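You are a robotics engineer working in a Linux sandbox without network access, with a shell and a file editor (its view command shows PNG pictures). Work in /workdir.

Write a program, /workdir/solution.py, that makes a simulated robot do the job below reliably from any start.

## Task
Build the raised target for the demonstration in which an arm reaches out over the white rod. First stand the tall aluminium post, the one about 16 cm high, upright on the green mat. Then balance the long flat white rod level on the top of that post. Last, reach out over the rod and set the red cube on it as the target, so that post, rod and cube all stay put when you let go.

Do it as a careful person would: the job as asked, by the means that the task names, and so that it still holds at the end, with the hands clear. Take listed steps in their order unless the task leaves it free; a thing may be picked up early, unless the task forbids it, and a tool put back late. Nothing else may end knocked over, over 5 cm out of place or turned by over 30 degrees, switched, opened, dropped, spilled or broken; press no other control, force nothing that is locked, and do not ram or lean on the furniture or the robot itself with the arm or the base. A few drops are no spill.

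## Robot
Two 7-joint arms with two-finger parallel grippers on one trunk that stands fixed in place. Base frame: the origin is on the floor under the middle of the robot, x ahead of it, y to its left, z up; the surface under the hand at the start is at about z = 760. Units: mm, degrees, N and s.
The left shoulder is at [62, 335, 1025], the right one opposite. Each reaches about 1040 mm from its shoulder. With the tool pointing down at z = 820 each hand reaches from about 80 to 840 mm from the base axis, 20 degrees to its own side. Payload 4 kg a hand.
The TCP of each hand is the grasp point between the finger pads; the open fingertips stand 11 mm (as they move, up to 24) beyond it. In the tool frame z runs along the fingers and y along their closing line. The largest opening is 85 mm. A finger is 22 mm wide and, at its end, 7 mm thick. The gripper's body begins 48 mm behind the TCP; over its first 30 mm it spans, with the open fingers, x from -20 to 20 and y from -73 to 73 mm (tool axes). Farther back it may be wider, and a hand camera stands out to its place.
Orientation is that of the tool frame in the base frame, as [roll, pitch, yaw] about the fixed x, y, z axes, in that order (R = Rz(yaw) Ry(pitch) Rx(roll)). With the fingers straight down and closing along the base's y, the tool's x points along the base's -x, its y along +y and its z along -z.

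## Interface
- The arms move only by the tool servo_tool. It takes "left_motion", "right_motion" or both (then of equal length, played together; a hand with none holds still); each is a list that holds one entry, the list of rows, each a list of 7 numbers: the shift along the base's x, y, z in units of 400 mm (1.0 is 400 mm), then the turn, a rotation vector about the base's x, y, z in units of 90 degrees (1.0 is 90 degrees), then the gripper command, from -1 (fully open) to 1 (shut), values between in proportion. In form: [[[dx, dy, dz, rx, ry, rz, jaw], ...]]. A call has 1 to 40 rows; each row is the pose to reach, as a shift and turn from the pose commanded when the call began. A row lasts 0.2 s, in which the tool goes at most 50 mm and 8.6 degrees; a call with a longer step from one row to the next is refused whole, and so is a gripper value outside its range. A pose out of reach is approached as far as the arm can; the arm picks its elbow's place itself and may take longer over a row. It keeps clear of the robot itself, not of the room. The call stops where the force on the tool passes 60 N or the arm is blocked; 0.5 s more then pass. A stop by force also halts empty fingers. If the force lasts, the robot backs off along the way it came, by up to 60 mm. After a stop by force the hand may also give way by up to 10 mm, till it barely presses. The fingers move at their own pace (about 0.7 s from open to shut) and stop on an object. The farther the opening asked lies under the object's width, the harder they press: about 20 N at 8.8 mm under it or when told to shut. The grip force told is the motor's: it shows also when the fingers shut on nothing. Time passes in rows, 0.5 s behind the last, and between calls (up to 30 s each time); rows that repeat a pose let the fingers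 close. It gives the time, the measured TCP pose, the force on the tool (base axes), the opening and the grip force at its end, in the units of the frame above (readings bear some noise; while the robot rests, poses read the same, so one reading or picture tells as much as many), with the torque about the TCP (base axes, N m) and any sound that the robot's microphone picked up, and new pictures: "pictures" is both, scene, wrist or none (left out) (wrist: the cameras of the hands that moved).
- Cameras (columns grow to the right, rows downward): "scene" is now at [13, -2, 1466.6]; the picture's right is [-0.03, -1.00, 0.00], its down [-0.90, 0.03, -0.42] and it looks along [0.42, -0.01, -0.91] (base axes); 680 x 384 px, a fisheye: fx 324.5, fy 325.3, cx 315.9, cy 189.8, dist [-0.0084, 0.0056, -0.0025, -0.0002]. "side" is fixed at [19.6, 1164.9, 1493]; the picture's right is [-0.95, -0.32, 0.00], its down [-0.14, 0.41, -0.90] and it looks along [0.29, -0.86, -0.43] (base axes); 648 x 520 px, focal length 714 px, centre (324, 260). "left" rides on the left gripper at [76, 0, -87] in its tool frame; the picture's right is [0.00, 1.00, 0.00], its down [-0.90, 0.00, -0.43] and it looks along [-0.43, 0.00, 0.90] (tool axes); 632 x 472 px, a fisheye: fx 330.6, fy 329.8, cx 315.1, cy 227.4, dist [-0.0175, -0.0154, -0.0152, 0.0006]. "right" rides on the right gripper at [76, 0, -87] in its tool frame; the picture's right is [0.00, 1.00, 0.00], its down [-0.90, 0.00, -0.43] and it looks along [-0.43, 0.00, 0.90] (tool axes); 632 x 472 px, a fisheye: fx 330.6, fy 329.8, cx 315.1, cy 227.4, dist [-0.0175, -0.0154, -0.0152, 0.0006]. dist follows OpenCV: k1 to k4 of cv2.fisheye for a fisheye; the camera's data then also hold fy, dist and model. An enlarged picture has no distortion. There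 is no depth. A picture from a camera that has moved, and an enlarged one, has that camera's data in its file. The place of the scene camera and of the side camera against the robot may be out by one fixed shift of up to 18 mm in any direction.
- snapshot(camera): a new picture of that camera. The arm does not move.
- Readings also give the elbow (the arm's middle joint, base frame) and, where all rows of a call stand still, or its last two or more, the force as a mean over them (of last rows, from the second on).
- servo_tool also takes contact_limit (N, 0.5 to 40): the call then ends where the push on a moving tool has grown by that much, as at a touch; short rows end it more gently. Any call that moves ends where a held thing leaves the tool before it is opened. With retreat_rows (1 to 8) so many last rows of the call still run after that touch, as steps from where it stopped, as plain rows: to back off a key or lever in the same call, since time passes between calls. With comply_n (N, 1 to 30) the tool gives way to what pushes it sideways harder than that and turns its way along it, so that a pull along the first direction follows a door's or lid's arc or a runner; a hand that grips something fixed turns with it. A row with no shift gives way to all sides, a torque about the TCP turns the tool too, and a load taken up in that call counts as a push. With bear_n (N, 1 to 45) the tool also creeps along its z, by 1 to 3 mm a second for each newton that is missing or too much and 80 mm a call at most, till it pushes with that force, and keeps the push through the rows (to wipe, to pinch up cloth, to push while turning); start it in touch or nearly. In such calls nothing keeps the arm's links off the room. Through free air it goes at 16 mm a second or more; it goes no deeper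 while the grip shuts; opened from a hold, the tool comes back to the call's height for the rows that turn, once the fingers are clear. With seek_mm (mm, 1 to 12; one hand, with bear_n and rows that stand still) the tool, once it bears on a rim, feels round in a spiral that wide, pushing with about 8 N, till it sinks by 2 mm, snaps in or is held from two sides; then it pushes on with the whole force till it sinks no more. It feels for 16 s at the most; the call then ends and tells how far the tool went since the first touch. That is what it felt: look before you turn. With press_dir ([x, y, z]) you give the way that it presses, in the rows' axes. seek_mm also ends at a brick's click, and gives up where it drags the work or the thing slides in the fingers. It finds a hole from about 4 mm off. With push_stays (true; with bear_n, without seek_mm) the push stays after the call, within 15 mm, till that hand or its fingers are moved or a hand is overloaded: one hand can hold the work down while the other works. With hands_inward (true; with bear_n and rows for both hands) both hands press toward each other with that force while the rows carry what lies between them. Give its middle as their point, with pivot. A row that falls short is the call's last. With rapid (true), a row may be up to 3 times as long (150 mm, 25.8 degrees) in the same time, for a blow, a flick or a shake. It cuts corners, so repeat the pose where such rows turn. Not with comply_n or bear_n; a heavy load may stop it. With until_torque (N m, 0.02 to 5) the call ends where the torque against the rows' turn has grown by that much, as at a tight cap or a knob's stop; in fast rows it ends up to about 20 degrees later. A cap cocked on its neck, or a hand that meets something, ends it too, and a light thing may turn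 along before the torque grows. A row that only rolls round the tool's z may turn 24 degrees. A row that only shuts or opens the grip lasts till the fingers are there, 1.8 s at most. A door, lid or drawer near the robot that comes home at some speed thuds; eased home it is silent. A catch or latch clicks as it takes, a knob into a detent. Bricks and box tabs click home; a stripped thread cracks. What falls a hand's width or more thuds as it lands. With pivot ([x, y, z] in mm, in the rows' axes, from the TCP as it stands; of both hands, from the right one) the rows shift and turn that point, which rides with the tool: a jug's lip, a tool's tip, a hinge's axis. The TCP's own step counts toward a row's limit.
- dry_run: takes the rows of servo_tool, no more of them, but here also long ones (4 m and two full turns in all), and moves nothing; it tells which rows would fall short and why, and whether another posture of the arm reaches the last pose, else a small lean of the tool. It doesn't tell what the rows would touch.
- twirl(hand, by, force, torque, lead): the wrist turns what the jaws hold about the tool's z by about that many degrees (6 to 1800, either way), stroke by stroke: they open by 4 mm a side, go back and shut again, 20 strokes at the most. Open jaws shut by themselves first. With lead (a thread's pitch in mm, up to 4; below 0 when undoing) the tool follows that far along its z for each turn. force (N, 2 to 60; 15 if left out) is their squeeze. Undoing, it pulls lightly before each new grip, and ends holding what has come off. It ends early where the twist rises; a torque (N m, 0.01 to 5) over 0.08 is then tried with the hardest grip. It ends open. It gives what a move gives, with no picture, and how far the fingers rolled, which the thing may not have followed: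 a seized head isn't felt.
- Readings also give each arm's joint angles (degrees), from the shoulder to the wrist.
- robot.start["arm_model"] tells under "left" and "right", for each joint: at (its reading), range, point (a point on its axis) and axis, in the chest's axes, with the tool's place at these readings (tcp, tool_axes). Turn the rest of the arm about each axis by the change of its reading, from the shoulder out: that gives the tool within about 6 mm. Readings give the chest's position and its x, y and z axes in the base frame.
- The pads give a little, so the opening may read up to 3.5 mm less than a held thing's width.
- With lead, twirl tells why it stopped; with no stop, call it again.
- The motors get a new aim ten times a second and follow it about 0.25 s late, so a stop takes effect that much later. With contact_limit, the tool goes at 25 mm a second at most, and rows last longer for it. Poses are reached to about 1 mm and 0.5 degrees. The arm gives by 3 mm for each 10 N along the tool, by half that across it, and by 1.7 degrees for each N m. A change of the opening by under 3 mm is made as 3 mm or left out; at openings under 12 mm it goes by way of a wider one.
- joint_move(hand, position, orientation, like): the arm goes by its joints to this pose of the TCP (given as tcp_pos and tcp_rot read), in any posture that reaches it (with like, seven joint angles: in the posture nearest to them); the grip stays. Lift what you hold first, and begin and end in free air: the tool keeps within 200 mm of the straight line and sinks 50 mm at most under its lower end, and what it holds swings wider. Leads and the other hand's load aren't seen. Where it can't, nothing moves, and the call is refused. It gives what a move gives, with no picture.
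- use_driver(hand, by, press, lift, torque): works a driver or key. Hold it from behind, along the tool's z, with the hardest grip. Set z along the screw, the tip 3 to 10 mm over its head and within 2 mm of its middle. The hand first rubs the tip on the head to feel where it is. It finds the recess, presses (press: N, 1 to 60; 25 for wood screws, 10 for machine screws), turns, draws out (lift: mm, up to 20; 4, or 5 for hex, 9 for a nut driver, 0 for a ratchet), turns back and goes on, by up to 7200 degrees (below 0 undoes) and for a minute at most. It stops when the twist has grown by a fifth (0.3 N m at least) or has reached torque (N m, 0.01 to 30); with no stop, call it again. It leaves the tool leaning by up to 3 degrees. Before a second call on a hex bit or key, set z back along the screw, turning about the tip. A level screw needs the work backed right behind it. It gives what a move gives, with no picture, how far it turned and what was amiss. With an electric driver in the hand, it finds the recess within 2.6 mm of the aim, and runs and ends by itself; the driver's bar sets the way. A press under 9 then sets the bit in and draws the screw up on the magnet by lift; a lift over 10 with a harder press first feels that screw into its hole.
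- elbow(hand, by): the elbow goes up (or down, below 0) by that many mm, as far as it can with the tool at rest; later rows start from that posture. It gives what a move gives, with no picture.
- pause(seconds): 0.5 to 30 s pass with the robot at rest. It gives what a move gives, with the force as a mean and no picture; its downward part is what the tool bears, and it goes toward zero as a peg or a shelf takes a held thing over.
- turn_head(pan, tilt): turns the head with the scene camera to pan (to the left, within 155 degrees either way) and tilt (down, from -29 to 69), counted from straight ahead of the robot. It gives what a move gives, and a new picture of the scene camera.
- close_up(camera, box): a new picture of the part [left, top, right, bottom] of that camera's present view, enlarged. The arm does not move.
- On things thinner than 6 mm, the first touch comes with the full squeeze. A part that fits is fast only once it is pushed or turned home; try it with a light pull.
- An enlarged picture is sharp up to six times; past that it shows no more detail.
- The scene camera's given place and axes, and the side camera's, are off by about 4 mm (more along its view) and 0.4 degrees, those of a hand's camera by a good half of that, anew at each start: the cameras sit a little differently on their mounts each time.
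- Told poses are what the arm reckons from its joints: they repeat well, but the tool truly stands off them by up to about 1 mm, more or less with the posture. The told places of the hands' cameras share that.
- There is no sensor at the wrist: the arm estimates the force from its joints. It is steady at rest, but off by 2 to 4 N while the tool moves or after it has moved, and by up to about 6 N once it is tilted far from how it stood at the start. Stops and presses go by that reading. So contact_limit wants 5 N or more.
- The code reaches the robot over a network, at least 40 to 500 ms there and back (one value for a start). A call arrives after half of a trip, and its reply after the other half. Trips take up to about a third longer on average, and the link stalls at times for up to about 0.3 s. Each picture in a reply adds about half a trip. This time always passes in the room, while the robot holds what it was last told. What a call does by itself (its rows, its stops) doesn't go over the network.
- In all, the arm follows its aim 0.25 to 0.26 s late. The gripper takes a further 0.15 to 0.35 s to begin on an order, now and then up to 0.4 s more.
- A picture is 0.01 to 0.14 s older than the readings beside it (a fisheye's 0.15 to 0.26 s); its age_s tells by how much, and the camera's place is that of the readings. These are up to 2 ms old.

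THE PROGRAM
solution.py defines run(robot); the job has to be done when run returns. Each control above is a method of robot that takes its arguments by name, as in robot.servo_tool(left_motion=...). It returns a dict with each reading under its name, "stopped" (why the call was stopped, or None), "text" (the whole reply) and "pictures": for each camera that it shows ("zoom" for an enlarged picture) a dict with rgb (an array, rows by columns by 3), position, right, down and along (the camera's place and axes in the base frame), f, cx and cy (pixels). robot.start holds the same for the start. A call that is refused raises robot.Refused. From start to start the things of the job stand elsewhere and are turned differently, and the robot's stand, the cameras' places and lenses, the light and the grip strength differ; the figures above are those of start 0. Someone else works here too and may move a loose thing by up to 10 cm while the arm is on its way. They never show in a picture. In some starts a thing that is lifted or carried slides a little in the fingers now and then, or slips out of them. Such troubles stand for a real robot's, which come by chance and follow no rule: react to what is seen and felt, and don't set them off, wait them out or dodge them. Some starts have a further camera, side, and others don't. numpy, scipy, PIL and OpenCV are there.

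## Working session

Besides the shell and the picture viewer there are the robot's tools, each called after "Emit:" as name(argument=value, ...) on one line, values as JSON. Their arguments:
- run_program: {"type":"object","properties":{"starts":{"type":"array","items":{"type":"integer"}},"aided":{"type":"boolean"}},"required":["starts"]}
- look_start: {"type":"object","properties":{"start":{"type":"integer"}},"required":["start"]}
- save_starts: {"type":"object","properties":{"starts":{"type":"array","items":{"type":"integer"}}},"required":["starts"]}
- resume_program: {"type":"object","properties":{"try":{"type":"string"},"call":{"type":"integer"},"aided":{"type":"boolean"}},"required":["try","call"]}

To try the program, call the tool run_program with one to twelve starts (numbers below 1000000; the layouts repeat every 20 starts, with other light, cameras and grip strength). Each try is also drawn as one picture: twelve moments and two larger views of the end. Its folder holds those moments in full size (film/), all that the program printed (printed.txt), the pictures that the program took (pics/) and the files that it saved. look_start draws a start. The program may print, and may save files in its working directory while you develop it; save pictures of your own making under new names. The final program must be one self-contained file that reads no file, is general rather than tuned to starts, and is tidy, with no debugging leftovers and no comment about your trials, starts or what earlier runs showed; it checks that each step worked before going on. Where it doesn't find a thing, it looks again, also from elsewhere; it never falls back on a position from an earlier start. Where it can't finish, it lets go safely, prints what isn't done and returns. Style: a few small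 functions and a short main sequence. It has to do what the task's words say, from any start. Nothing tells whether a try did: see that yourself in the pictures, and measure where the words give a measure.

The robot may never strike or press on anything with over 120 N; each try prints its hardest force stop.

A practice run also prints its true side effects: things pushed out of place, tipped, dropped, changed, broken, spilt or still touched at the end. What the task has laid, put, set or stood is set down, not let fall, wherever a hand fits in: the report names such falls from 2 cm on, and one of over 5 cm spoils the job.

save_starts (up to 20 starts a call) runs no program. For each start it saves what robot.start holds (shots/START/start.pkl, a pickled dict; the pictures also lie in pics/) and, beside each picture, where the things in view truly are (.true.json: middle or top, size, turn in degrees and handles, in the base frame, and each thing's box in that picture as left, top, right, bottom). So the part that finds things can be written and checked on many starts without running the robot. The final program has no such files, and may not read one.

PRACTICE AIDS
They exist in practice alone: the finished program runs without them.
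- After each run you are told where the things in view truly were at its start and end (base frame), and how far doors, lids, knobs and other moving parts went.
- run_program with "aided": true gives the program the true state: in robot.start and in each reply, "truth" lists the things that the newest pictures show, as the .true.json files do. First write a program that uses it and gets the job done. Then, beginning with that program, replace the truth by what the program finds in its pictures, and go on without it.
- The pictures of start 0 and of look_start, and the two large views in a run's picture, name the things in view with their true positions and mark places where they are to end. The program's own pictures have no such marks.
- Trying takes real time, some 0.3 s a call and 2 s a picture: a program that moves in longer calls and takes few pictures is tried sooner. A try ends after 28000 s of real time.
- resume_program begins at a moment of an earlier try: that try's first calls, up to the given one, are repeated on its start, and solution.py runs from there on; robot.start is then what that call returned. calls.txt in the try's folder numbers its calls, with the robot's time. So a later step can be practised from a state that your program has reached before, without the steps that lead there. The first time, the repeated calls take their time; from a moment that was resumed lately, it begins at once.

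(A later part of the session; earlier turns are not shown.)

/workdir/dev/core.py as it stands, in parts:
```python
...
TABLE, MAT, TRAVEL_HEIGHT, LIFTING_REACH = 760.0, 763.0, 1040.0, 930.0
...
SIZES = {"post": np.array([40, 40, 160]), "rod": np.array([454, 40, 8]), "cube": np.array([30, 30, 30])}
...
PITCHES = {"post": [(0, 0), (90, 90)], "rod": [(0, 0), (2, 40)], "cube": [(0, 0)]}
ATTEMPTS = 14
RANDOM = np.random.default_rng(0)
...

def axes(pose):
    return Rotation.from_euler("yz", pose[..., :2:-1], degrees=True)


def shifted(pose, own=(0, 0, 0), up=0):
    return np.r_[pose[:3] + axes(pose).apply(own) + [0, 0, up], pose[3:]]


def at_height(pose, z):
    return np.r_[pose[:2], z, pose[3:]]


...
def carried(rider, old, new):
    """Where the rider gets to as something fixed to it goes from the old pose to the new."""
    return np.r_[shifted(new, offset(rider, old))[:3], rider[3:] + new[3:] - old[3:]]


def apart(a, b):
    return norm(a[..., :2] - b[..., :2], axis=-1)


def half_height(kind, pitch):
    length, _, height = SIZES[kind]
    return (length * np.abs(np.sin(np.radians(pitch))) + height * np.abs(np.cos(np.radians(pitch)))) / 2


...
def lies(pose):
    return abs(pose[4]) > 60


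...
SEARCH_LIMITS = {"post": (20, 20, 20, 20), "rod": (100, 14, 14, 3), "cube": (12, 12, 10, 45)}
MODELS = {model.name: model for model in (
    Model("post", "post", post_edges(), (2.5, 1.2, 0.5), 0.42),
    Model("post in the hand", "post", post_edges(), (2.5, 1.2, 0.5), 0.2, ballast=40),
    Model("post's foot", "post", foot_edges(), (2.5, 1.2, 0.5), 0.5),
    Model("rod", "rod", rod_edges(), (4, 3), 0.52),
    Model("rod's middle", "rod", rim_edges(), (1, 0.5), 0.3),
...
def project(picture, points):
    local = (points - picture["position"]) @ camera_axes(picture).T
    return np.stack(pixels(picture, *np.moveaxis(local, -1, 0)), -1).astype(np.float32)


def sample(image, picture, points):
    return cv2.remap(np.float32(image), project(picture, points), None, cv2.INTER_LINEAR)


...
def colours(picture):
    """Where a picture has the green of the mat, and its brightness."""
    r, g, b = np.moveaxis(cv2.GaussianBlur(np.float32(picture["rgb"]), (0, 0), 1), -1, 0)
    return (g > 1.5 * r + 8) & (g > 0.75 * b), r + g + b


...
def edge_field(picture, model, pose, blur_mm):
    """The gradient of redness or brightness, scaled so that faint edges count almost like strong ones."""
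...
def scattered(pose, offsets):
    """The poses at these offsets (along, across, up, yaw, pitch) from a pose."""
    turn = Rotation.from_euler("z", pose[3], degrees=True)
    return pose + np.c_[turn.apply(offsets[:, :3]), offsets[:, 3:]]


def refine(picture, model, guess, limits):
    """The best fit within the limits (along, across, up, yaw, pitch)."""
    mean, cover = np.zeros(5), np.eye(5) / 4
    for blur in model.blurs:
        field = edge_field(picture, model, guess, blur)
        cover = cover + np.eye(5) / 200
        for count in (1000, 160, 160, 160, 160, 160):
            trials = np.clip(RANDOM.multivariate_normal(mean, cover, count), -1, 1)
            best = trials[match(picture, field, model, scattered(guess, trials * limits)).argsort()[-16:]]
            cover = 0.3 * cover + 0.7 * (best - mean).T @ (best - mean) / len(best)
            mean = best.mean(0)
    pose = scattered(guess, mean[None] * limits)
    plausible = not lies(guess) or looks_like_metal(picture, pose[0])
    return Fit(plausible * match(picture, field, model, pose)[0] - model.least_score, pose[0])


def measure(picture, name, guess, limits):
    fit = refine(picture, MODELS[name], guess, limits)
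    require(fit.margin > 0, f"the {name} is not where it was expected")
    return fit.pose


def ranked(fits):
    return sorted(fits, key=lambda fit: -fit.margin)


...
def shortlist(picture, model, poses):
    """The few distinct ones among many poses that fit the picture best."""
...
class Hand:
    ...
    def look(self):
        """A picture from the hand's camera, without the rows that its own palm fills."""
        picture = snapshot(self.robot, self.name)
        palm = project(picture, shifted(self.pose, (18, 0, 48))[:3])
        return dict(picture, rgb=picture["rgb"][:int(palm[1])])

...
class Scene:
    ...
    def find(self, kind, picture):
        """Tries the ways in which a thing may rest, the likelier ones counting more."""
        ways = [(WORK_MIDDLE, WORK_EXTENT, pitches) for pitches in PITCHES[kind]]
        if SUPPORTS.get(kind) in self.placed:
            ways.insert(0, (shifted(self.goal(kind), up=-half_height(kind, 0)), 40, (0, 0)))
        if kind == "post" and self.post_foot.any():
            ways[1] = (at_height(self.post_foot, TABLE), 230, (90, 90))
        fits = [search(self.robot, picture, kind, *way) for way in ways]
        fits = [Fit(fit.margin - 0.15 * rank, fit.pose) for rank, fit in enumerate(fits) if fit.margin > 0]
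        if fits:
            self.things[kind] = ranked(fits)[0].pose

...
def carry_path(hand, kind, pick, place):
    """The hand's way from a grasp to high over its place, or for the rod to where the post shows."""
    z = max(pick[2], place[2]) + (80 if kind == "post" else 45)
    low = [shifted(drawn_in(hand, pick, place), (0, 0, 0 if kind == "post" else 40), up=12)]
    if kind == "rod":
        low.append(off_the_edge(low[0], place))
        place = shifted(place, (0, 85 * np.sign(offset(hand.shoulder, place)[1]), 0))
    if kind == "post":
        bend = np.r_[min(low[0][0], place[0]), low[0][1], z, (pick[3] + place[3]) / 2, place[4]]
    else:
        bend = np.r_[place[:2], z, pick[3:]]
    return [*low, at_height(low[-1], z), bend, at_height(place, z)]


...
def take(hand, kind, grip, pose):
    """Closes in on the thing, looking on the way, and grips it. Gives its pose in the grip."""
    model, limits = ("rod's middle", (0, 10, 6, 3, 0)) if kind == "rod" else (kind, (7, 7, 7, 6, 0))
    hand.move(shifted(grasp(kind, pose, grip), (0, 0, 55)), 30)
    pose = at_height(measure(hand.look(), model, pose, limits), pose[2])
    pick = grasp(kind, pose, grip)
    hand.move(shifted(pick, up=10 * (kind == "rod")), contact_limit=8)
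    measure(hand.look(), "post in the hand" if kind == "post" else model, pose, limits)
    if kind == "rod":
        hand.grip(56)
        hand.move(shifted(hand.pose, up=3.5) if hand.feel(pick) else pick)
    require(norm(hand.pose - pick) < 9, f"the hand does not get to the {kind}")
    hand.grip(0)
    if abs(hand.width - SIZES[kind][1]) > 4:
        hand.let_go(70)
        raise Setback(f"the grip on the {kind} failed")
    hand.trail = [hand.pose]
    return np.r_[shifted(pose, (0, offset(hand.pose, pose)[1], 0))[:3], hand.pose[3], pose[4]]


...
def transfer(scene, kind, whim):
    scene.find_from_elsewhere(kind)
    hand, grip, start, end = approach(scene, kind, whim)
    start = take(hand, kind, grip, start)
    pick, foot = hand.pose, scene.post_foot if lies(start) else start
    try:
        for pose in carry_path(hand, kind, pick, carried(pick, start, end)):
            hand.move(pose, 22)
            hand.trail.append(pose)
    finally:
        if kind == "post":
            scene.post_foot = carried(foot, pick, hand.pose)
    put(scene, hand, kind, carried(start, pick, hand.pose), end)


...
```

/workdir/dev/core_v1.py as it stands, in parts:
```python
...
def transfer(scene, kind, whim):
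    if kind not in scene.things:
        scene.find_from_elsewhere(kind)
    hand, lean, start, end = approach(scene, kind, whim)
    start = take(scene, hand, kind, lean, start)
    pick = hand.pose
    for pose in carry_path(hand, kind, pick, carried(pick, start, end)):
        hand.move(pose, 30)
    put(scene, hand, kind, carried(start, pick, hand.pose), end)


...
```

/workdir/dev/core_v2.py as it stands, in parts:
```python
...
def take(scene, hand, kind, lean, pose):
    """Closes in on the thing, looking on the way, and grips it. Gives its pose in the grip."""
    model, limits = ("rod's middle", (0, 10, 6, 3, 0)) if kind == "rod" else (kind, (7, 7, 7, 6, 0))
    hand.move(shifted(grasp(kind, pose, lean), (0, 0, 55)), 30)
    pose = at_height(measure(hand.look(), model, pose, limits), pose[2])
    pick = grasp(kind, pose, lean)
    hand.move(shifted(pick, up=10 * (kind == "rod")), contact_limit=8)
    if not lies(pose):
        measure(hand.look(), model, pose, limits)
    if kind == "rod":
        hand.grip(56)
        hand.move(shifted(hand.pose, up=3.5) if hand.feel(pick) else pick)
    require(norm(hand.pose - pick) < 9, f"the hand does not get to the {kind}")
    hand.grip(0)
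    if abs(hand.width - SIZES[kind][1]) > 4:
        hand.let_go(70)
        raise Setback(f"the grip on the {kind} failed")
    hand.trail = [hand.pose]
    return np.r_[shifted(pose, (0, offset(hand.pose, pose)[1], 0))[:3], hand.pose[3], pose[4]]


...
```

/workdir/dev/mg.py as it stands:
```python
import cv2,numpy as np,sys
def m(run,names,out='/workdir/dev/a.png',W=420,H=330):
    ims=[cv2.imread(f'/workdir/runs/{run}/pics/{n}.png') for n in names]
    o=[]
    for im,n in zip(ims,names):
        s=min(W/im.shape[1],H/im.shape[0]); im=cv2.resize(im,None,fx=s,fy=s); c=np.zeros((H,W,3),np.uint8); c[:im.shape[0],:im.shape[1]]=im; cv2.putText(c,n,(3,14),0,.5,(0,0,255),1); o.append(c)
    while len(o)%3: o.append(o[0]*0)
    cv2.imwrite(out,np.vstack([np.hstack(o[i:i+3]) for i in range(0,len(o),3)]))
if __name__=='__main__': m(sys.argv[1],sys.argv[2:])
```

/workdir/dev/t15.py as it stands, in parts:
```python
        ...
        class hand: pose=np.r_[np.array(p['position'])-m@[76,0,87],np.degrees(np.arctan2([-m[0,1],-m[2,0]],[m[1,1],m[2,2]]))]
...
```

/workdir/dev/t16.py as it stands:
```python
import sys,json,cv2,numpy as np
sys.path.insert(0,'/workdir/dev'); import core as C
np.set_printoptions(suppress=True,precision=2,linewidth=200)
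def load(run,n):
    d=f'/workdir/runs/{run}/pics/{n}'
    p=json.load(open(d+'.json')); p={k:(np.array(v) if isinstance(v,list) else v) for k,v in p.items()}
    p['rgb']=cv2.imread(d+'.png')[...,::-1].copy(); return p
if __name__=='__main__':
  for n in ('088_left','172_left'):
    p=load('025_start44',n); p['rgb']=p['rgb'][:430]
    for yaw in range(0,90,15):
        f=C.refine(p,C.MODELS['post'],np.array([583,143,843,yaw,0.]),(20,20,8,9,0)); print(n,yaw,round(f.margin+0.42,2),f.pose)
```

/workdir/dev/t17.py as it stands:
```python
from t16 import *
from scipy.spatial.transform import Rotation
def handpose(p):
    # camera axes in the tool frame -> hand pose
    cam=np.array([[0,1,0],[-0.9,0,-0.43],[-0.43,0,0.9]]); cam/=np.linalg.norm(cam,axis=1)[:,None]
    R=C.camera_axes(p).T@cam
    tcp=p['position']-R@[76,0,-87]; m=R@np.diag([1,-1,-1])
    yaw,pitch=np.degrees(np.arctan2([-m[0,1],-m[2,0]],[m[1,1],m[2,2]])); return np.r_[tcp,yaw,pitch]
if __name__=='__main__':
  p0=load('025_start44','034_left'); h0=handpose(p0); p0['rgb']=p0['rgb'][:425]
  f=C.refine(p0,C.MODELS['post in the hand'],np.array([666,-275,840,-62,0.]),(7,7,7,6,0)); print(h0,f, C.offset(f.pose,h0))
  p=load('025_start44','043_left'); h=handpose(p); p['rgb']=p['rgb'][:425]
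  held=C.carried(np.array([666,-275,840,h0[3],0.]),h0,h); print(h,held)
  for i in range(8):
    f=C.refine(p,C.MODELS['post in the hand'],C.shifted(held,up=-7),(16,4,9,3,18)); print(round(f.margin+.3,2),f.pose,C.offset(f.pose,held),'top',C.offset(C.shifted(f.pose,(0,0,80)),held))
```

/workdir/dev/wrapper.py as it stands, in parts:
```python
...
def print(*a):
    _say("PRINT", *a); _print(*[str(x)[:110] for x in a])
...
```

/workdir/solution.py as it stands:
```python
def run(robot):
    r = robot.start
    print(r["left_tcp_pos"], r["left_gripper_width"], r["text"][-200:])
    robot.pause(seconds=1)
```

View /workdir/dev/a.png

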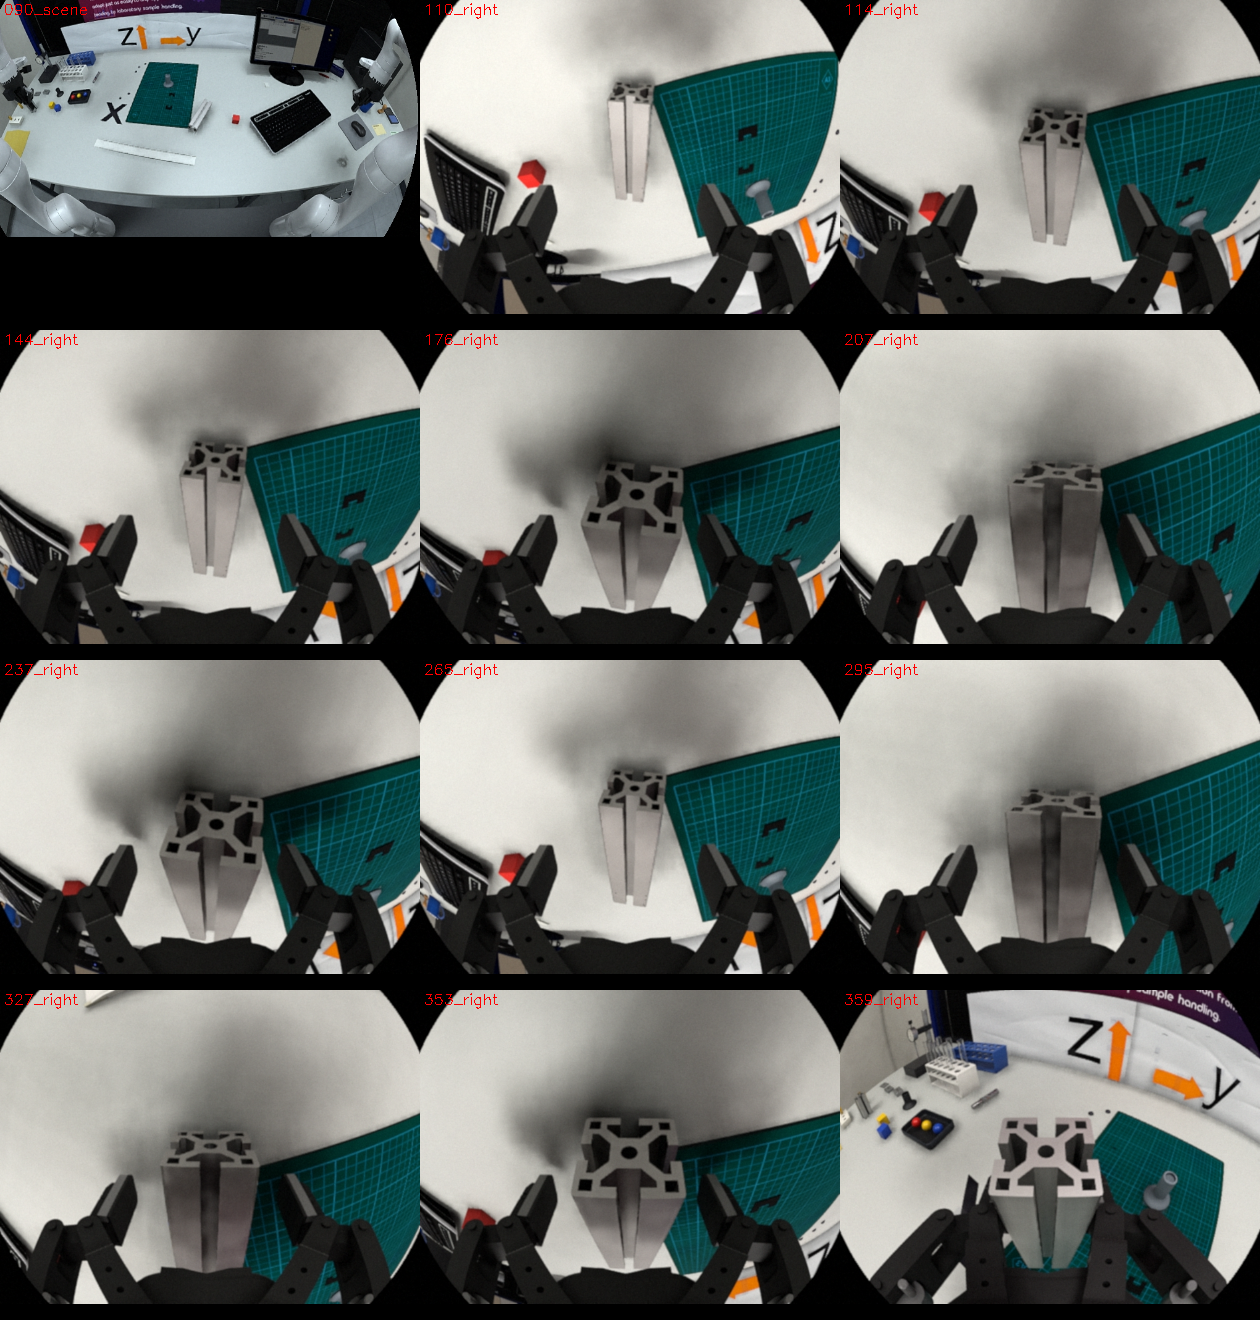

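```bash
cd /workdir/dev; cp core.py core_v6.py; python - <<'E'
s=open('core.py').read()
def rep(a,b):
    global s
    assert s.count(a)==1,a
    s=s.replace(a,b)
rep('''def axes(pose):
    return Rotation.from_euler("yz", pose[..., :2:-1], degrees=True)
''','''def axes(pose):
    """The pose's rotation; a sixth number, where there is one, rolls the thing about its own z."""
    return Rotation.from_euler("zyz"[3 - pose.shape[-1]:], pose[..., :2:-1], degrees=True)
''')
rep('''    """The poses at these offsets (along, across, up, yaw, pitch) from a pose."""''','''    """The poses at these offsets (along, across, up, then its angles) from a pose."""''')
rep('''    """The best fit within the limits (along, across, up, yaw, pitch)."""
    mean, cover = np.zeros(5), np.eye(5) / 4
    for blur in model.blurs:
        field = edge_field(picture, model, guess, blur)
        cover = cover + np.eye(5) / 200
''','''    """The best fit within the limits (along, across, up, yaw, pitch). A fallen post may also lie rolled."""
    guess, limits = np.r_[guess, 0], np.r_[limits, 12 * lies(guess)]
    mean, cover = np.zeros(6), np.eye(6) / 4
    for blur in model.blurs:
        field = edge_field(picture, model, guess, blur)
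        cover = cover + np.eye(6) / 200
''')
rep('''model.least_score, pose[0])''','''model.least_score, pose[0, :5])''')
open('core.py','w').write(s)
E
cat > t24.py <<'E'
from t17 import *
import core_v6 as O
def crop(p):
    h=handpose(p); palm=C.project(p,C.shifted(h,(18,0,48))[:3]); return dict(p,rgb=p['rgb'][:int(palm[1])]),h
g=np.array([572,-40,783,154,90.])
p,h=crop(load('029_start75','110_right')); f=C.refine(p,C.MODELS['post'],g,np.array((20,20,5,20,0))); print(f); g=f.pose
p,h=crop(load('029_start75','322_right')); f=C.refine(p,C.MODELS['post'],np.array([560,-8,783,159,90.]),np.array((20,20,5,20,0))); print(f); g2=f.pose
for n in '110 114 144 173 176 205 207 235 237 265 292 295 325 327 351 353'.split():
    p,h=crop(load('029_start75',n+'_right')); name='post in the hand' if h[2]<800 else 'post'
    G=(g if int(n)<300 else g2)
    out=[]
    for M in (O,C):
        m=M.MODELS[name]; lk=M.looks_like_metal; M.looks_like_metal=lambda *a:True
        fs=[M.refine(p,m,G,np.array((7,7,7,6,0))) for i in range(3)]; M.looks_like_metal=lk
        out+= [np.array([f.margin+m.least_score for f in fs]), fs[0].pose-G]
    green,b=C.colours(p); body=G[:3]+C.axes(G).apply(C.RANDOM.uniform(-.45,.45,(400,3))*C.SIZES['post'])
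    print(n,name[:6],*out,'green',C.sample(green,p,body[None]).mean().round(2),'dark',C.sample(b<.2*np.percentile(b,95),p,body[None]).mean().round(2))
E
python t24.py
```

```text
Fit(margin=np.float32(0.19035754), pose=array([565.59, -39.49, 781.23, 153.16,  90.  ]))
Fit(margin=np.float32(0.18328163), pose=array([549.49,  -3.98, 782.01, 158.65,  90.  ]))
110 post [0.5 0.5 0.5] [ 2.67 -4.06 -6.18 -0.06  0.  ] [0.61 0.61 0.61] [-0.23  0.07  0.28 -0.01  0.  ] green 0.0 dark 0.0
114 post [0.43 0.43 0.43] [ 2.58 -3.43 -4.82  0.07  0.  ] [0.63 0.63 0.63] [-0.72  2.2   0.74  0.27  0.  ] green 0.0 dark 0.01
144 post [0.37 0.37 0.37] [-2.43 -0.16  1.98  0.05  0.  ] [0.62 0.62 0.62] [-0.54  2.32  1.19  0.23  0.  ] green 0.0 dark 0.01
173 post [0.43 0.44 0.44] [-2.95 -0.16 -1.69  0.44  0.  ] [0.63 0.63 0.63] [-0.68  2.33  1.18  0.27  0.  ] green 0.0 dark 0.01
176 post i [0.1  0.16 0.17] [-7.15  1.27 -6.96  1.34  0.  ] [0.34 0.34 0.34] [ 0.38  1.86 -0.58  0.39  0.  ] green 0.0 dark 0.09
205 post [0.56 0.56 0.56] [-5.14  0.3  -5.96  0.45  0.  ] [0.57 0.57 0.55] [-6.72  0.28 -6.22  0.48  0.  ] green 0.0 dark 0.02
207 post i [0.19 0.19 0.19] [-3.96  1.12 -3.94  0.87  0.  ] [0.28 0.28 0.28] [-0.34  2.85  0.03  0.74  0.  ] green 0.0 dark 0.05
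235 post [0.42 0.42 0.42] [ 2.44 -3.25 -4.94  0.05  0.  ] [0.62 0.62 0.62] [-0.83  2.2   0.79  0.23  0.  ] green 0.0 dark 0.01
237 post i [0.17 0.15 0.11] [ 0.03 -1.67 -4.52  0.19  0.  ] [0.33 0.33 0.33] [ 0.67  2.08 -0.06  0.39  0.  ] green 0.0 dark 0.07
265 post [0.43 0.43 0.41] [-1.42 -0.79 -1.94  0.41  0.  ] [0.63 0.63 0.63] [-0.39  2.31  1.69  0.29  0.  ] green 0.0 dark 0.01
292 post [0.57 0.57 0.56] [-5.23  0.41 -6.31  0.39  0.  ] [0.57 0.58 0.58] [-5.99 -1.21 -6.23  0.38  0.  ] green 0.0 dark 0.0
295 post i [0.2  0.21 0.21] [-3.95  0.42 -4.79  0.72  0.  ] [0.28 0.28 0.28] [-0.48  2.38 -0.24  0.61  0.  ] green 0.0 dark 0.06
325 post [0.51 0.51 0.51] [-6.43  2.75  1.18  0.    0.  ] [0.49 0.49 0.49] [-7.52 -0.02 -1.79 -0.18  0.  ] green 0.0 dark 0.02
327 post i [0.22 0.22 0.22] [ 3.26 -0.65  2.18 -0.16  0.  ] [0.23 0.23 0.23] [ 3.45 -0.38  2.04 -0.04  0.  ] green 0.0 dark 0.1
351 post [0.48 0.48 0.48] [ 3.99 -1.51  3.31 -0.42  0.  ] [0.48 0.48 0.48] [ 4.07 -1.37  3.14 -0.37  0.  ] green 0.0 dark 0.05
353 post i [0.27 0.27 0.28] [ 4.08 -1.42  3.48 -0.2   0.  ] [0.27 0.28 0.28] [ 3.7  -0.97  4.04 -0.1   0.  ] green 0.0 dark 0.11
```

```bash
cd /workdir/dev; cat ../runs/029_start79/printed.txt | cut -c1-90; cat t22.py; python - <<'E'
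import os,mg
run='029_start79'
fs=sorted(f[:-4] for f in os.listdir(f'/workdir/runs/{run}/pics') if f.endswith(('_left.png','_right.png')))
from t17 import *
sc=sorted(f[:-4] for f in os.listdir(f'/workdir/runs/{run}/pics') if f.endswith('_scene.png'))
for n in sorted(fs[2:]+sc): print(n,handpose(load(run,n)).round(0) if n in fs else '', end='\n' if n in fs else ' ')
E
```

```text
Setback: stopped in row 10 (right hand): the held thing left the tool; the commanded pose 
Setback: stopped in row 7 (right hand): the held thing left the tool; the commanded pose i
Setback: the post in the hand is not where it was expected
Post, rod and cube are in place.
import sys,pickle,cv2,numpy as np
sys.path.insert(0,'/workdir/dev'); import core as C
from t17 import handpose,load
M=C.MODELS['post in the hand']; A=[];B=[];E=[]
def cut(p):
    p=dict(p); p['rgb']=cv2.imdecode(p['rgb'],1); h=handpose(p); p['rgb']=p['rgb'][:int(C.project(p,C.shifted(h,(18,0,48))[:3])[1])]; return p,h
for n,a,b in pickle.load(open('heldset.pkl','rb')):
    t=b['truth']['post']
    if t[4]>100: continue
    p,h=cut(b['pic']); g=np.r_[t[:3],h[3],0]; B.append(C.refine(p,M,C.shifted(g,up=-7),(16,4,9,3,18)).margin+.22)
    t=a['truth']['post']
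    if t[4]<5:
        p,h=cut(a['pic']); g=np.r_[t[:3],h[3],0]; A.append(C.refine(p,M,g,(7,7,7,6,0)).margin+.22)
        E.append(C.refine(p,M,C.shifted(g,(0,40,0)),(7,7,7,6,0)).margin+.22)
print('before grip',np.sort(A).round(2)[:8]); print('held',np.sort(B).round(2)[:8]); print('wrong place',np.sort(E).round(2)[-8:])
000_scene  010_scene  011_scene  029_right [ 824. -282.  963.   21.  -85.]
033_right [ 875. -264.  888.   22.  -85.]
036_right [ 927. -242.  884.   22.  -85.]
049_scene  050_scene  066_right [600.   7. 898.  92.   5.]
069_right [603.  -1. 842.  94.   5.]
072_right [602.  -6. 787.  93.   5.]
082_scene  083_scene  099_right [613. -13. 898.  82.  -5.]
102_right [617. -11. 842.  84.  -5.]
105_right [617.   0. 787.  84.  -5.]
109_scene  110_scene  125_left [620.  41. 911.  83.  20.]
129_left [620.  26. 839.  84.  20.]
131_left [617.  10. 788.  84.  20.]
138_left [614. 197. 975.  15. -70.]
156_scene  157_scene  167_left [ 457.   69. 1049.  -84.  -19.]
173_left [ 470.   63. 1049.   96.  -19.]
178_left [466.  72. 840.  96.  -0.]
181_left [462.  71. 794.  96.  -0.]
193_left [537. 197. 991.  90.  -0.]
203_scene  204_scene  215_left [ 634. -222.  919.  -27.  -45.]
219_left [ 676. -238.  835.  -27.  -45.]
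221_left [ 710. -255.  796.  -27.  -45.]
237_scene  238_scene  
```

```bash
cd /workdir/dev; python mg.py 029_start79 099_right 102_right 105_right 131_left 138_left 221_left; cat > t25.py <<'E'
from t24 import crop
from t17 import *
E
sed -i 's/^g=np.array(\[572/if __name__!="__main__": raise SystemExit\n&/' /dev/null; python - <<'E'
from t17 import *
def crop(p):
    h=handpose(p); palm=C.project(p,C.shifted(h,(18,0,48))[:3]); return dict(p,rgb=p['rgb'][:int(palm[1])]),h
g=np.array([612,-48,782,84,90.])
for n,name in (('099_right','post'),('102_right','post'),('105_right','post in the hand'),('125_left','post'),('129_left','post'),('131_left','post in the hand')):
    p,h=crop(load('029_start79',n)); m=C.MODELS[name]
    if n[0]=='1' and n[1]>'1': g=np.array([612,-38,782,84,90.])
    fs=[C.refine(p,m,g,np.array((14,10,7,6,0))) for i in range(3)]
    G=fs[0].pose;green,b=C.colours(p); body=G[:3]+C.axes(G).apply(C.RANDOM.uniform(-.45,.45,(400,3))*C.SIZES['post'])
    print(n,np.array([f.margin+m.least_score for f in fs]),G,'green',C.sample(green,p,body[None]).mean().round(2),'dark',C.sample(b<.2*np.percentile(b,95),p,body[None]).mean().round(2))
E
```

```text
099_right [0.63 0.63 0.63] [611.66 -46.53 779.17  84.18  90.  ] green 0.0 dark 0.0
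102_right [0.5  0.51 0.51] [612.17 -39.33 785.63  83.97  90.  ] green 0.0 dark 0.05
105_right [0.21 0.21 0.21] [612.29 -47.12 784.16  83.98  90.  ] green 0.0 dark 0.12
125_left [0.52 0.52 0.52] [611.33 -44.67 777.72  83.85  90.  ] green 0.0 dark 0.02
129_left [0.46 0.46 0.46] [611.75 -40.77 786.17  83.6   90.  ] green 0.0 dark 0.03
131_left [0.28 0.28 0.28] [612.08 -40.66 786.4   83.69  90.  ] green 0.0 dark 0.08sed: couldn't edit /dev/null: not a regular file
```

View /workdir/dev/a.png

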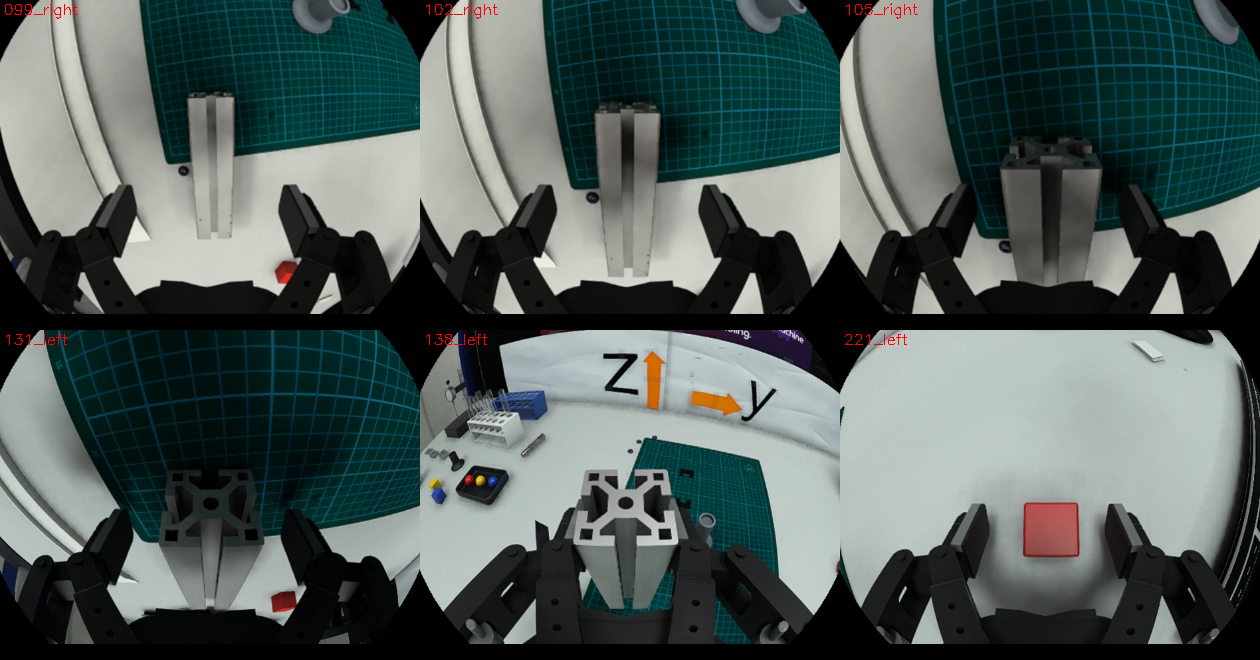

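```bash
cd /workdir/dev; python - <<'E'
s=open('core.py').read()
def rep(a,b):
    global s
    assert s.count(a)==1,a
    s=s.replace(a,b)
rep('ATTEMPTS = 14','ATTEMPTS = 24')
rep('''            ways[1] = (at_height(self.post_foot, TABLE), 230, (90, 90))''','''            ways.insert(1, (at_height(self.post_foot, TABLE), 230, (90, 90)))''')
rep('''    measure(hand.look(), "post in the hand" if kind == "post" else model, pose, limits)
''','''    if not lies(pose):
        measure(hand.look(), "post in the hand" if kind == "post" else model, pose, limits)
''')
rep('''    pick, foot = hand.pose, scene.post_foot if lies(start) else start
    try:''','''    pick = hand.pose
    try:''')
rep('''        if kind == "post":
            scene.post_foot = carried(foot, pick, hand.pose)
''','''        if kind == "post":
            foot = min((shifted(start, (0, 0, z)) for z in (-80, 80)), key=lambda e: apart(e, scene.post_foot))
            scene.post_foot = carried(foot, pick, hand.pose)
''')
open('core.py','w').write(s)
E
awk 'length>110' core.py
cat > t26.py <<'E'
from t17 import *
import time
def run(p,floor,extent):
    model=C.MODELS['post']; count=200000; pitch=np.full(count,90.)
    poses=np.c_[floor[:2]+extent*C.RANDOM.uniform(-1,1,(count,2)),floor[2]+C.half_height('post',pitch),C.RANDOM.uniform(-180,180,count),pitch]
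    return C.ranked(C.refine(p,model,g,np.r_[C.SEARCH_LIMITS['post'],0]) for g in C.shortlist(p,model,poses))
for r,n,t in (('029_start73','147_scene',(658,-27)),('029_start73','048_scene',(690,-65)),('029_start75','090_scene',(565,-39)),('029_start79','083_scene',(612,-45))):
    p=load(r,n)
    for fl,ex in ((C.WORK_MIDDLE,C.WORK_EXTENT),(np.r_[t,760]+[50,40,0],230)):
      for i in range(3):
        fs=run(p,fl,ex); print(r,n,np.max(ex),[(round(float(f.margin)+.42,2),int(C.apart(f.pose,np.array(t)))) for f in fs])
E
time python t26.py
```

```text
            foot = min((shifted(start, (0, 0, z)) for z in (-80, 80)), key=lambda e: apart(e, scene.post_foot))
029_start73 147_scene 460 [(0.46, 20), (0.26, 332), (0.0, 328), (0.0, 107)]
029_start73 147_scene 460 [(0.46, 9), (0.0, 357), (0.0, 546), (0.0, 183)]
029_start73 147_scene 460 [(0.46, 14), (0.0, 328), (0.0, 181), (0.0, 448)]
029_start73 147_scene 230 [(0.46, 14), (0.21, 309), (0.0, 181), (0.0, 118)]
029_start73 147_scene 230 [(0.46, 15), (0.21, 308), (0.0, 181), (0.0, 182)]
029_start73 147_scene 230 [(0.46, 15), (0.0, 117), (0.0, 181), (0.0, 169)]
029_start73 048_scene 460 [(0.45, 10), (0.0, 349), (0.0, 452), (0.0, 252)]
029_start73 048_scene 460 [(0.45, 11), (0.0, 349), (0.0, 193), (0.0, 452)]
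029_start73 048_scene 460 [(0.4, 27), (0.22, 395), (0.0, 193), (0.0, 218)]
029_start73 048_scene 230 [(0.45, 9), (0.0, 147), (0.0, 192), (0.0, 109)]
029_start73 048_scene 230 [(0.45, 9), (0.0, 193), (0.0, 158), (0.0, 87)]
029_start73 048_scene 230 [(0.45, 10), (0.0, 192), (0.0, 166), (0.0, 157)]
029_start75 090_scene 460 [(0.41, 17), (0.0, 269), (0.0, 382), (0.0, 200)]
029_start75 090_scene 460 [(0.41, 17), (0.24, 337), (0.0, 289), (0.0, 385)]
029_start75 090_scene 460 [(0.43, 18), (0.0, 289), (0.0, 382), (0.0, 269)]
029_start75 090_scene 230 [(0.41, 17), (0.0, 261), (0.0, 133), (0.0, 60)]
029_start75 090_scene 230 [(0.41, 17), (0.0, 266), (0.0, 261), (0.0, 114)]
029_start75 090_scene 230 [(0.43, 22), (0.0, 133), (0.0, 363), (0.0, 261)]
029_start79 083_scene 460 [(0.51, 14), (0.0, 263), (0.0, 224), (0.0, 323)]
029_start79 083_scene 460 [(0.54, 8), (0.32, 29), (0.0, 323), (0.0, 263)]
029_start79 083_scene 460 [(0.54, 9), (0.0, 347), (0.0, 263), (0.0, 257)]
029_start79 083_scene 230 [(0.54, 9), (0.36, 17), (0.0, 263), (0.0, 225)]
029_start79 083_scene 230 [(0.54, 8), (0.32, 30), (0.0, 264), (0.0, 224)]
029_start79 083_scene 230 [(0.54, 8), (0.32, 42), (0.0, 225), (0.0, 263)]
real	2m21.948s
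user	2m39.743s
sys	0m23.641s
```

```bash
cd /workdir/dev; python - <<'E'
s=open('core.py').read()
def rep(a,b):
    global s
    assert s.count(a)==1,a
    s=s.replace(a,b)
rep('''            foot = min((shifted(start, (0, 0, z)) for z in (-80, 80)), key=lambda e: apart(e, scene.post_foot))
''','''            tips = [shifted(start, (0, 0, z)) for z in (-80, 80)]
            foot = min(tips, key=lambda tip: apart(tip, scene.post_foot))
''')
open('core.py','w').write(s)
E
awk 'length>110' core.py; cp core.py ../solution.py; python -m py_compile ../solution.py
```

```text
(no output)
```

Emit:
run_program(starts=[72,73,75])

```text
start 72: the program ran to its end; ended at 510 s after 1150 calls; force stops 0; side effects: none; picture: runs/037_start72/film.png
truly, at the start (base frame, mm): aluminium profile post middle [733.0, -80.0, 840.0], turned -58.0 degrees; green grid mat middle [786.0, 110.0, 761.0], turned -90.0 degrees; white rod middle [502.0, 57.0, 764.0], turned -92.0 degrees; aluminium post top top [733.0, -80.0, 920.0], turned -60.0 degrees; red cube middle [716.0, -226.0, 775.0], turned -56.0 degrees; grave key middle [537.0, -359.0, 791.0], slid to -0.0 (shut 0.0, open 3.0); esc key middle [557.0, -349.0, 793.0], slid to -0.0 (shut 0.0, open 3.0); tab key middle [522.0, -372.0, 790.0], slid to -0.0 (shut 0.0, open 3.0); caps key middle [506.0, -382.0, 788.0], slid to -0.0 (shut 0.0, open 3.0); media web key middle [585.0, -340.0, 793.0], slid to -0.0 (shut 0.0, open 1.0); ctrl key middle [471.0, -397.0, 785.0], slid to -0.0 (shut 0.0, open 3.0); one key middle [546.0, -376.0, 791.0], slid to -0.0 (shut 0.0, open 3.0); shift key middle [492.0, -395.0, 787.0], slid to -0.0 (shut 0.0, open 3.0); letter q key middle [533.0, -393.0, 790.0],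 slid to -0.0 (shut 0.0, open 3.0); media mail key middle [593.0, -357.0, 793.0], slid to -0.0 (shut 0.0, open 1.0); letter a key middle [518.0, -406.0, 788.0], slid to -0.0 (shut 0.0, open 3.0)
truly, at the end (base frame, mm): aluminium profile post middle [637.0, 201.0, 843.0], turned -44.0 degrees; green grid mat middle [786.0, 110.0, 761.0], turned -90.0 degrees; white rod middle [639.0, 204.0, 927.0], turned -89.0 degrees; aluminium post top top [637.0, 201.0, 923.0], turned -46.0 degrees; red cube middle [716.0, -226.0, 775.0], turned -56.0 degrees; space key middle [529.0, -512.0, 785.0], slid to -0.0 (shut 0.0, open 3.0); alt key middle [494.0, -442.0, 785.0], slid to -0.0 (shut 0.0, open 3.0); letter b key middle [540.0, -491.0, 787.0], slid to -0.0 (shut 0.0, open 3.0); letter n key middle [548.0, -508.0, 787.0], slid to -0.0 (shut 0.0, open 3.0); letter v key middle [531.0, -474.0, 787.0], slid to -0.0 (shut 0.0, open 3.0); letter m key middle [557.0, -525.0, 787.0], slid to -0.0 (shut 0.0, open 3.0); right alt key middle [564.0, -582.0, 785.0], slid to -0.0 (shut 0.0, open 3.0); letter c key middle [523.0, -457.0, 787.0], slid to -0.0 (shut 0.0, open 3.0); comma key middle [565.0, -542.0, 787.0], slid to -0.0 (shut 0.0, open 3.0); fn key middle [483.0, -421.0, 785.0], slid to -0.0 (shut 0.0, open 3.0); letter x key middle [514.0, -440.0, 787.0], slid to -0.0 (shut 0.0, open 3.0)
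truly, parts that move: grave key slides from 0 (shut) to 3 (open) mm: -0 at the start, -0 to -0 on the way, -0 at the end; esc key slides from 0 (shut) to 3 (open) mm: -0 at the start, -0 to -0 on the way, -0 at the end; tab key slides from 0 (shut) to 3 (open) mm: -0 at the start, -0 to -0 on the way, -0 at the end; caps key slides from 0 (shut) to 3 (open) mm: -0 at the start, -0 to -0 on the way, -0 at the end; media web key slides from 0 (shut) to 1 (open) mm: -0 at the start, -0 to -0 on the way, -0 at the end; ctrl key slides from 0 (shut) to 3 (open) mm: -0 at the start, -0 to -0 on the way, -0 at the end; one key slides from 0 (shut) to 3 (open) mm: -0 at the start, -0 to -0 on the way, -0 at the end; shift key slides from 0 (shut) to 3 (open) mm: -0 at the start, -0 to -0 on the way, -0 at the end
Setback: stopped in row 7 (left hand): the held thing left the tool; the commanded pose is now the measured one
Setback: the rod is out of reach
Setback: the rod is out of reach
Setback: the rod is out of reach
Setback: the rod is out of reach
Setback: the rod is out of reach
Setback: the rod is out of reach
Setback: the rod is out of reach
Setback: the rod is out of reach
Setback: the rod is out of reach
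Setback: the rod is out of reach
Setback: the rod is out of reach
Setback: the rod is out of reach
Setback: the rod is out of reach
Setback: the rod is out of reach
Setback: the rod is out of reach
Setback: the rod is out of reach
Setback: the rod is out of reach
Setback: the rod is out of reach
Setback: the rod is out of reach
Setback: the rod is out of reach
Setback: the rod is out of reach
Setback: the rod is out of reach
Not in place: rod, cube

start 73: the program ran to its end; ended at 306 s after 142 calls; force stops 0; side effects: none; picture: runs/037_start73/film.png
truly, at the start (base frame, mm): aluminium profile post middle [902.0, -140.0, 840.0], turned -126.0 degrees; green grid mat middle [736.0, 160.0, 761.0], turned -90.0 degrees; white rod middle [432.0, -159.0, 764.0], turned 180.0 degrees; aluminium post top top [902.0, -140.0, 920.0], turned -128.0 degrees; red cube middle [725.0, -182.0, 775.0], turned 16.0 degrees; tab key middle [472.0, -322.0, 790.0], slid to -0.0 (shut 0.0, open 3.0); caps key middle [456.0, -332.0, 788.0], slid to -0.0 (shut 0.0, open 3.0); grave key middle [487.0, -309.0, 791.0], slid to -0.0 (shut 0.0, open 3.0); shift key middle [442.0, -345.0, 787.0], slid to -0.0 (shut 0.0, open 3.0); letter q key middle [483.0, -343.0, 790.0], slid to -0.0 (shut 0.0, open 3.0); one key middle [496.0, -326.0, 791.0], slid to -0.0 (shut 0.0, open 3.0); letter a key middle [468.0, -356.0, 788.0], slid to -0.0 (shut 0.0, open 3.0); ctrl key middle [421.0, -347.0, 785.0], slid to -0.0 (shut 0.0, open 3.0); esc key middle [507.0, -299.0, 793.0], slid to -0.0 (shut 0.0, open 3.0); two key middle [504.0, -343.0, 791.0], slid to -0.0 (shut 0.0, open 3.0); letter w key middle [491.0, -360.0, 790.0], slid to -0.0 (shut 0.0, open 3.0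)
truly, at the end (base frame, mm): aluminium profile post middle [559.0, 248.0, 843.0], turned -60.0 degrees; green grid mat middle [736.0, 160.0, 761.0], turned -90.0 degrees; white rod middle [558.0, 248.0, 927.0], turned -90.0 degrees; aluminium post top top [559.0, 248.0, 923.0], turned -62.0 degrees; red cube middle [559.0, 244.0, 940.0], turned 90.0 degrees; right alt key middle [514.0, -532.0, 785.0], slid to -0.0 (shut 0.0, open 3.0); menu key middle [525.0, -553.0, 785.0], slid to -0.0 (shut 0.0, open 3.0); space key middle [479.0, -462.0, 785.0], slid to -0.0 (shut 0.0, open 3.0); right ctrl key middle [537.0, -577.0, 785.0], slid to -0.0 (shut 0.0, open 3.0); dot key middle [524.0, -509.0, 787.0], slid to -0.0 (shut 0.0, open 3.0); comma key middle [515.0, -492.0, 787.0], slid to -0.0 (shut 0.0, open 3.0); slash key middle [532.0, -526.0, 787.0], slid to -0.0 (shut 0.0, open 3.0); letter m key middle [507.0, -475.0, 787.0], slid to -0.0 (shut 0.0, open 3.0); right shift key middle [548.0, -557.0, 787.0], slid to -0.0 (shut 0.0, open 3.0); letter n key middle [498.0, -458.0, 787.0], slid to -0.0 (shut 0.0, open 3.0); left key middle [550.0, -603.0, 785.0], slid to -0.0 (shut 0.0, open 3.0)
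truly, parts that move: tab key slides from 0 (shut) to 3 (open) mm: -0 at the start, -0 to -0 on the way, -0 at the end; caps key slides from 0 (shut) to 3 (open) mm: -0 at the start, -0 to -0 on the way, -0 at the end; grave key slides from 0 (shut) to 3 (open) mm: -0 at the start, -0 to -0 on the way, -0 at the end; shift key slides from 0 (shut) to 3 (open) mm: -0 at the start, -0 to -0 on the way, -0 at the end; letter q key slides from 0 (shut) to 3 (open) mm: -0 at the start, -0 to -0 on the way, -0 at the end; one key slides from 0 (shut) to 3 (open) mm: -0 at the start, -0 to -0 on the way, -0 at the end; letter a key slides from 0 (shut) to 3 (open) mm: -0 at the start, -0 to -0 on the way, -0 at the end; ctrl key slides from 0 (shut) to 3 (open) mm: -0 at the start, -0 to -0 on the way, -0 at the end
Setback: stopped in row 7 (left hand): the held thing left the tool; the commanded pose is now the measured one
Post, rod and cube are in place.

start 75: the program ran to its end; ended at 366 s after 172 calls; force stops 0; side effects: none; picture: runs/037_start75/film.png
truly, at the start (base frame, mm): aluminium profile post middle [832.0, -75.0, 840.0], turned 40.0 degrees; green grid mat middle [747.0, 139.0, 761.0], turned 84.0 degrees; white rod middle [388.0, 213.0, 764.0], turned 81.0 degrees; aluminium post top top [832.0, -75.0, 920.0], turned 38.0 degrees; red cube middle [547.0, -194.0, 775.0], turned 169.0 degrees; esc key middle [507.0, -299.0, 793.0], slid to -0.0 (shut 0.0, open 3.0); media web key middle [535.0, -290.0, 793.0], slid to -0.0 (shut 0.0, open 1.0); grave key middle [487.0, -309.0, 791.0], slid to -0.0 (shut 0.0, open 3.0); tab key middle [472.0, -322.0, 790.0], slid to -0.0 (shut 0.0, open 3.0); media mail key middle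 [543.0, -307.0, 793.0], slid to -0.0 (shut 0.0, open 1.0); one key middle [496.0, -326.0, 791.0], slid to -0.0 (shut 0.0, open 3.0); caps key middle [456.0, -332.0, 788.0], slid to -0.0 (shut 0.0, open 3.0); function one key middle [524.0, -333.0, 793.0], slid to -0.0 (shut 0.0, open 3.0); letter q key middle [483.0, -343.0, 790.0], slid to -0.0 (shut 0.0, open 3.0); shift key middle [442.0, -345.0, 787.0], slid to -0.0 (shut 0.0, open 3.0); two key middle [504.0, -343.0, 791.0], slid to -0.0 (shut 0.0, open 3.0)
truly, at the end (base frame, mm): aluminium profile post middle [603.0, 255.0, 843.0], turned 30.0 degrees; green grid mat middle [747.0, 139.0, 761.0], turned 84.0 degrees; white rod middle [602.0, 254.0, 927.0], turned 91.0 degrees; aluminium post top top [603.0, 255.0, 923.0], turned 28.0 degrees; red cube middle [603.0, 254.0, 940.0], turned -180.0 degrees; right alt key middle [514.0, -532.0, 785.0], slid to -0.0 (shut 0.0, open 3.0); menu key middle [525.0, -553.0, 785.0], slid to -0.0 (shut 0.0, open 3.0); space key middle [479.0, -462.0, 785.0], slid to -0.0 (shut 0.0, open 3.0); right ctrl key middle [537.0, -577.0, 785.0], slid to -0.0 (shut 0.0, open 3.0); dot key middle [524.0, -509.0, 787.0], slid to -0.0 (shut 0.0, open 3.0); comma key middle [515.0, -492.0, 787.0], slid to -0.0 (shut 0.0, open 3.0); slash key middle [532.0, -526.0, 787.0], slid to -0.0 (shut 0.0, open 3.0); letter m key middle [507.0, -475.0, 787.0], slid to -0.0 (shut 0.0, open 3.0); right shift key middle [548.0, -557.0, 787.0], slid to -0.0 (shut 0.0, open 3.0); letter n key middle [498.0, -458.0, 787.0], slid to -0.0 (shut 0.0, open 3.0); left key middle [550.0, -603.0, 785.0], slid to -0.0 (shut 0.0, open 3.0)
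truly, parts that move: esc key slides from 0 (shut) to 3 (open) mm: -0 at the start, -0 to -0 on the way, -0 at the end; media web key slides from 0 (shut) to 1 (open) mm: -0 at the start, -0 to -0 on the way, -0 at the end; grave key slides from 0 (shut) to 3 (open) mm: -0 at the start, -0 to -0 on the way, -0 at the end; tab key slides from 0 (shut) to 3 (open) mm: -0 at the start, -0 to -0 on the way, -0 at the end; media mail key slides from 0 (shut) to 1 (open) mm: -0 at the start, -0 to -0 on the way, -0 at the end; one key slides from 0 (shut) to 3 (open) mm: -0 at the start, -0 to -0 on the way, -0 at the end; caps key slides from 0 (shut) to 3 (open) mm: -0 at the start, -0 to -0 on the way, -0 at the end; function one key slides from 0 (shut) to 3 (open) mm: -0 at the start, -0 to -0 on the way, -0 at the end
Setback: the post does not rest on its place
Post, rod and cube are in place.
```

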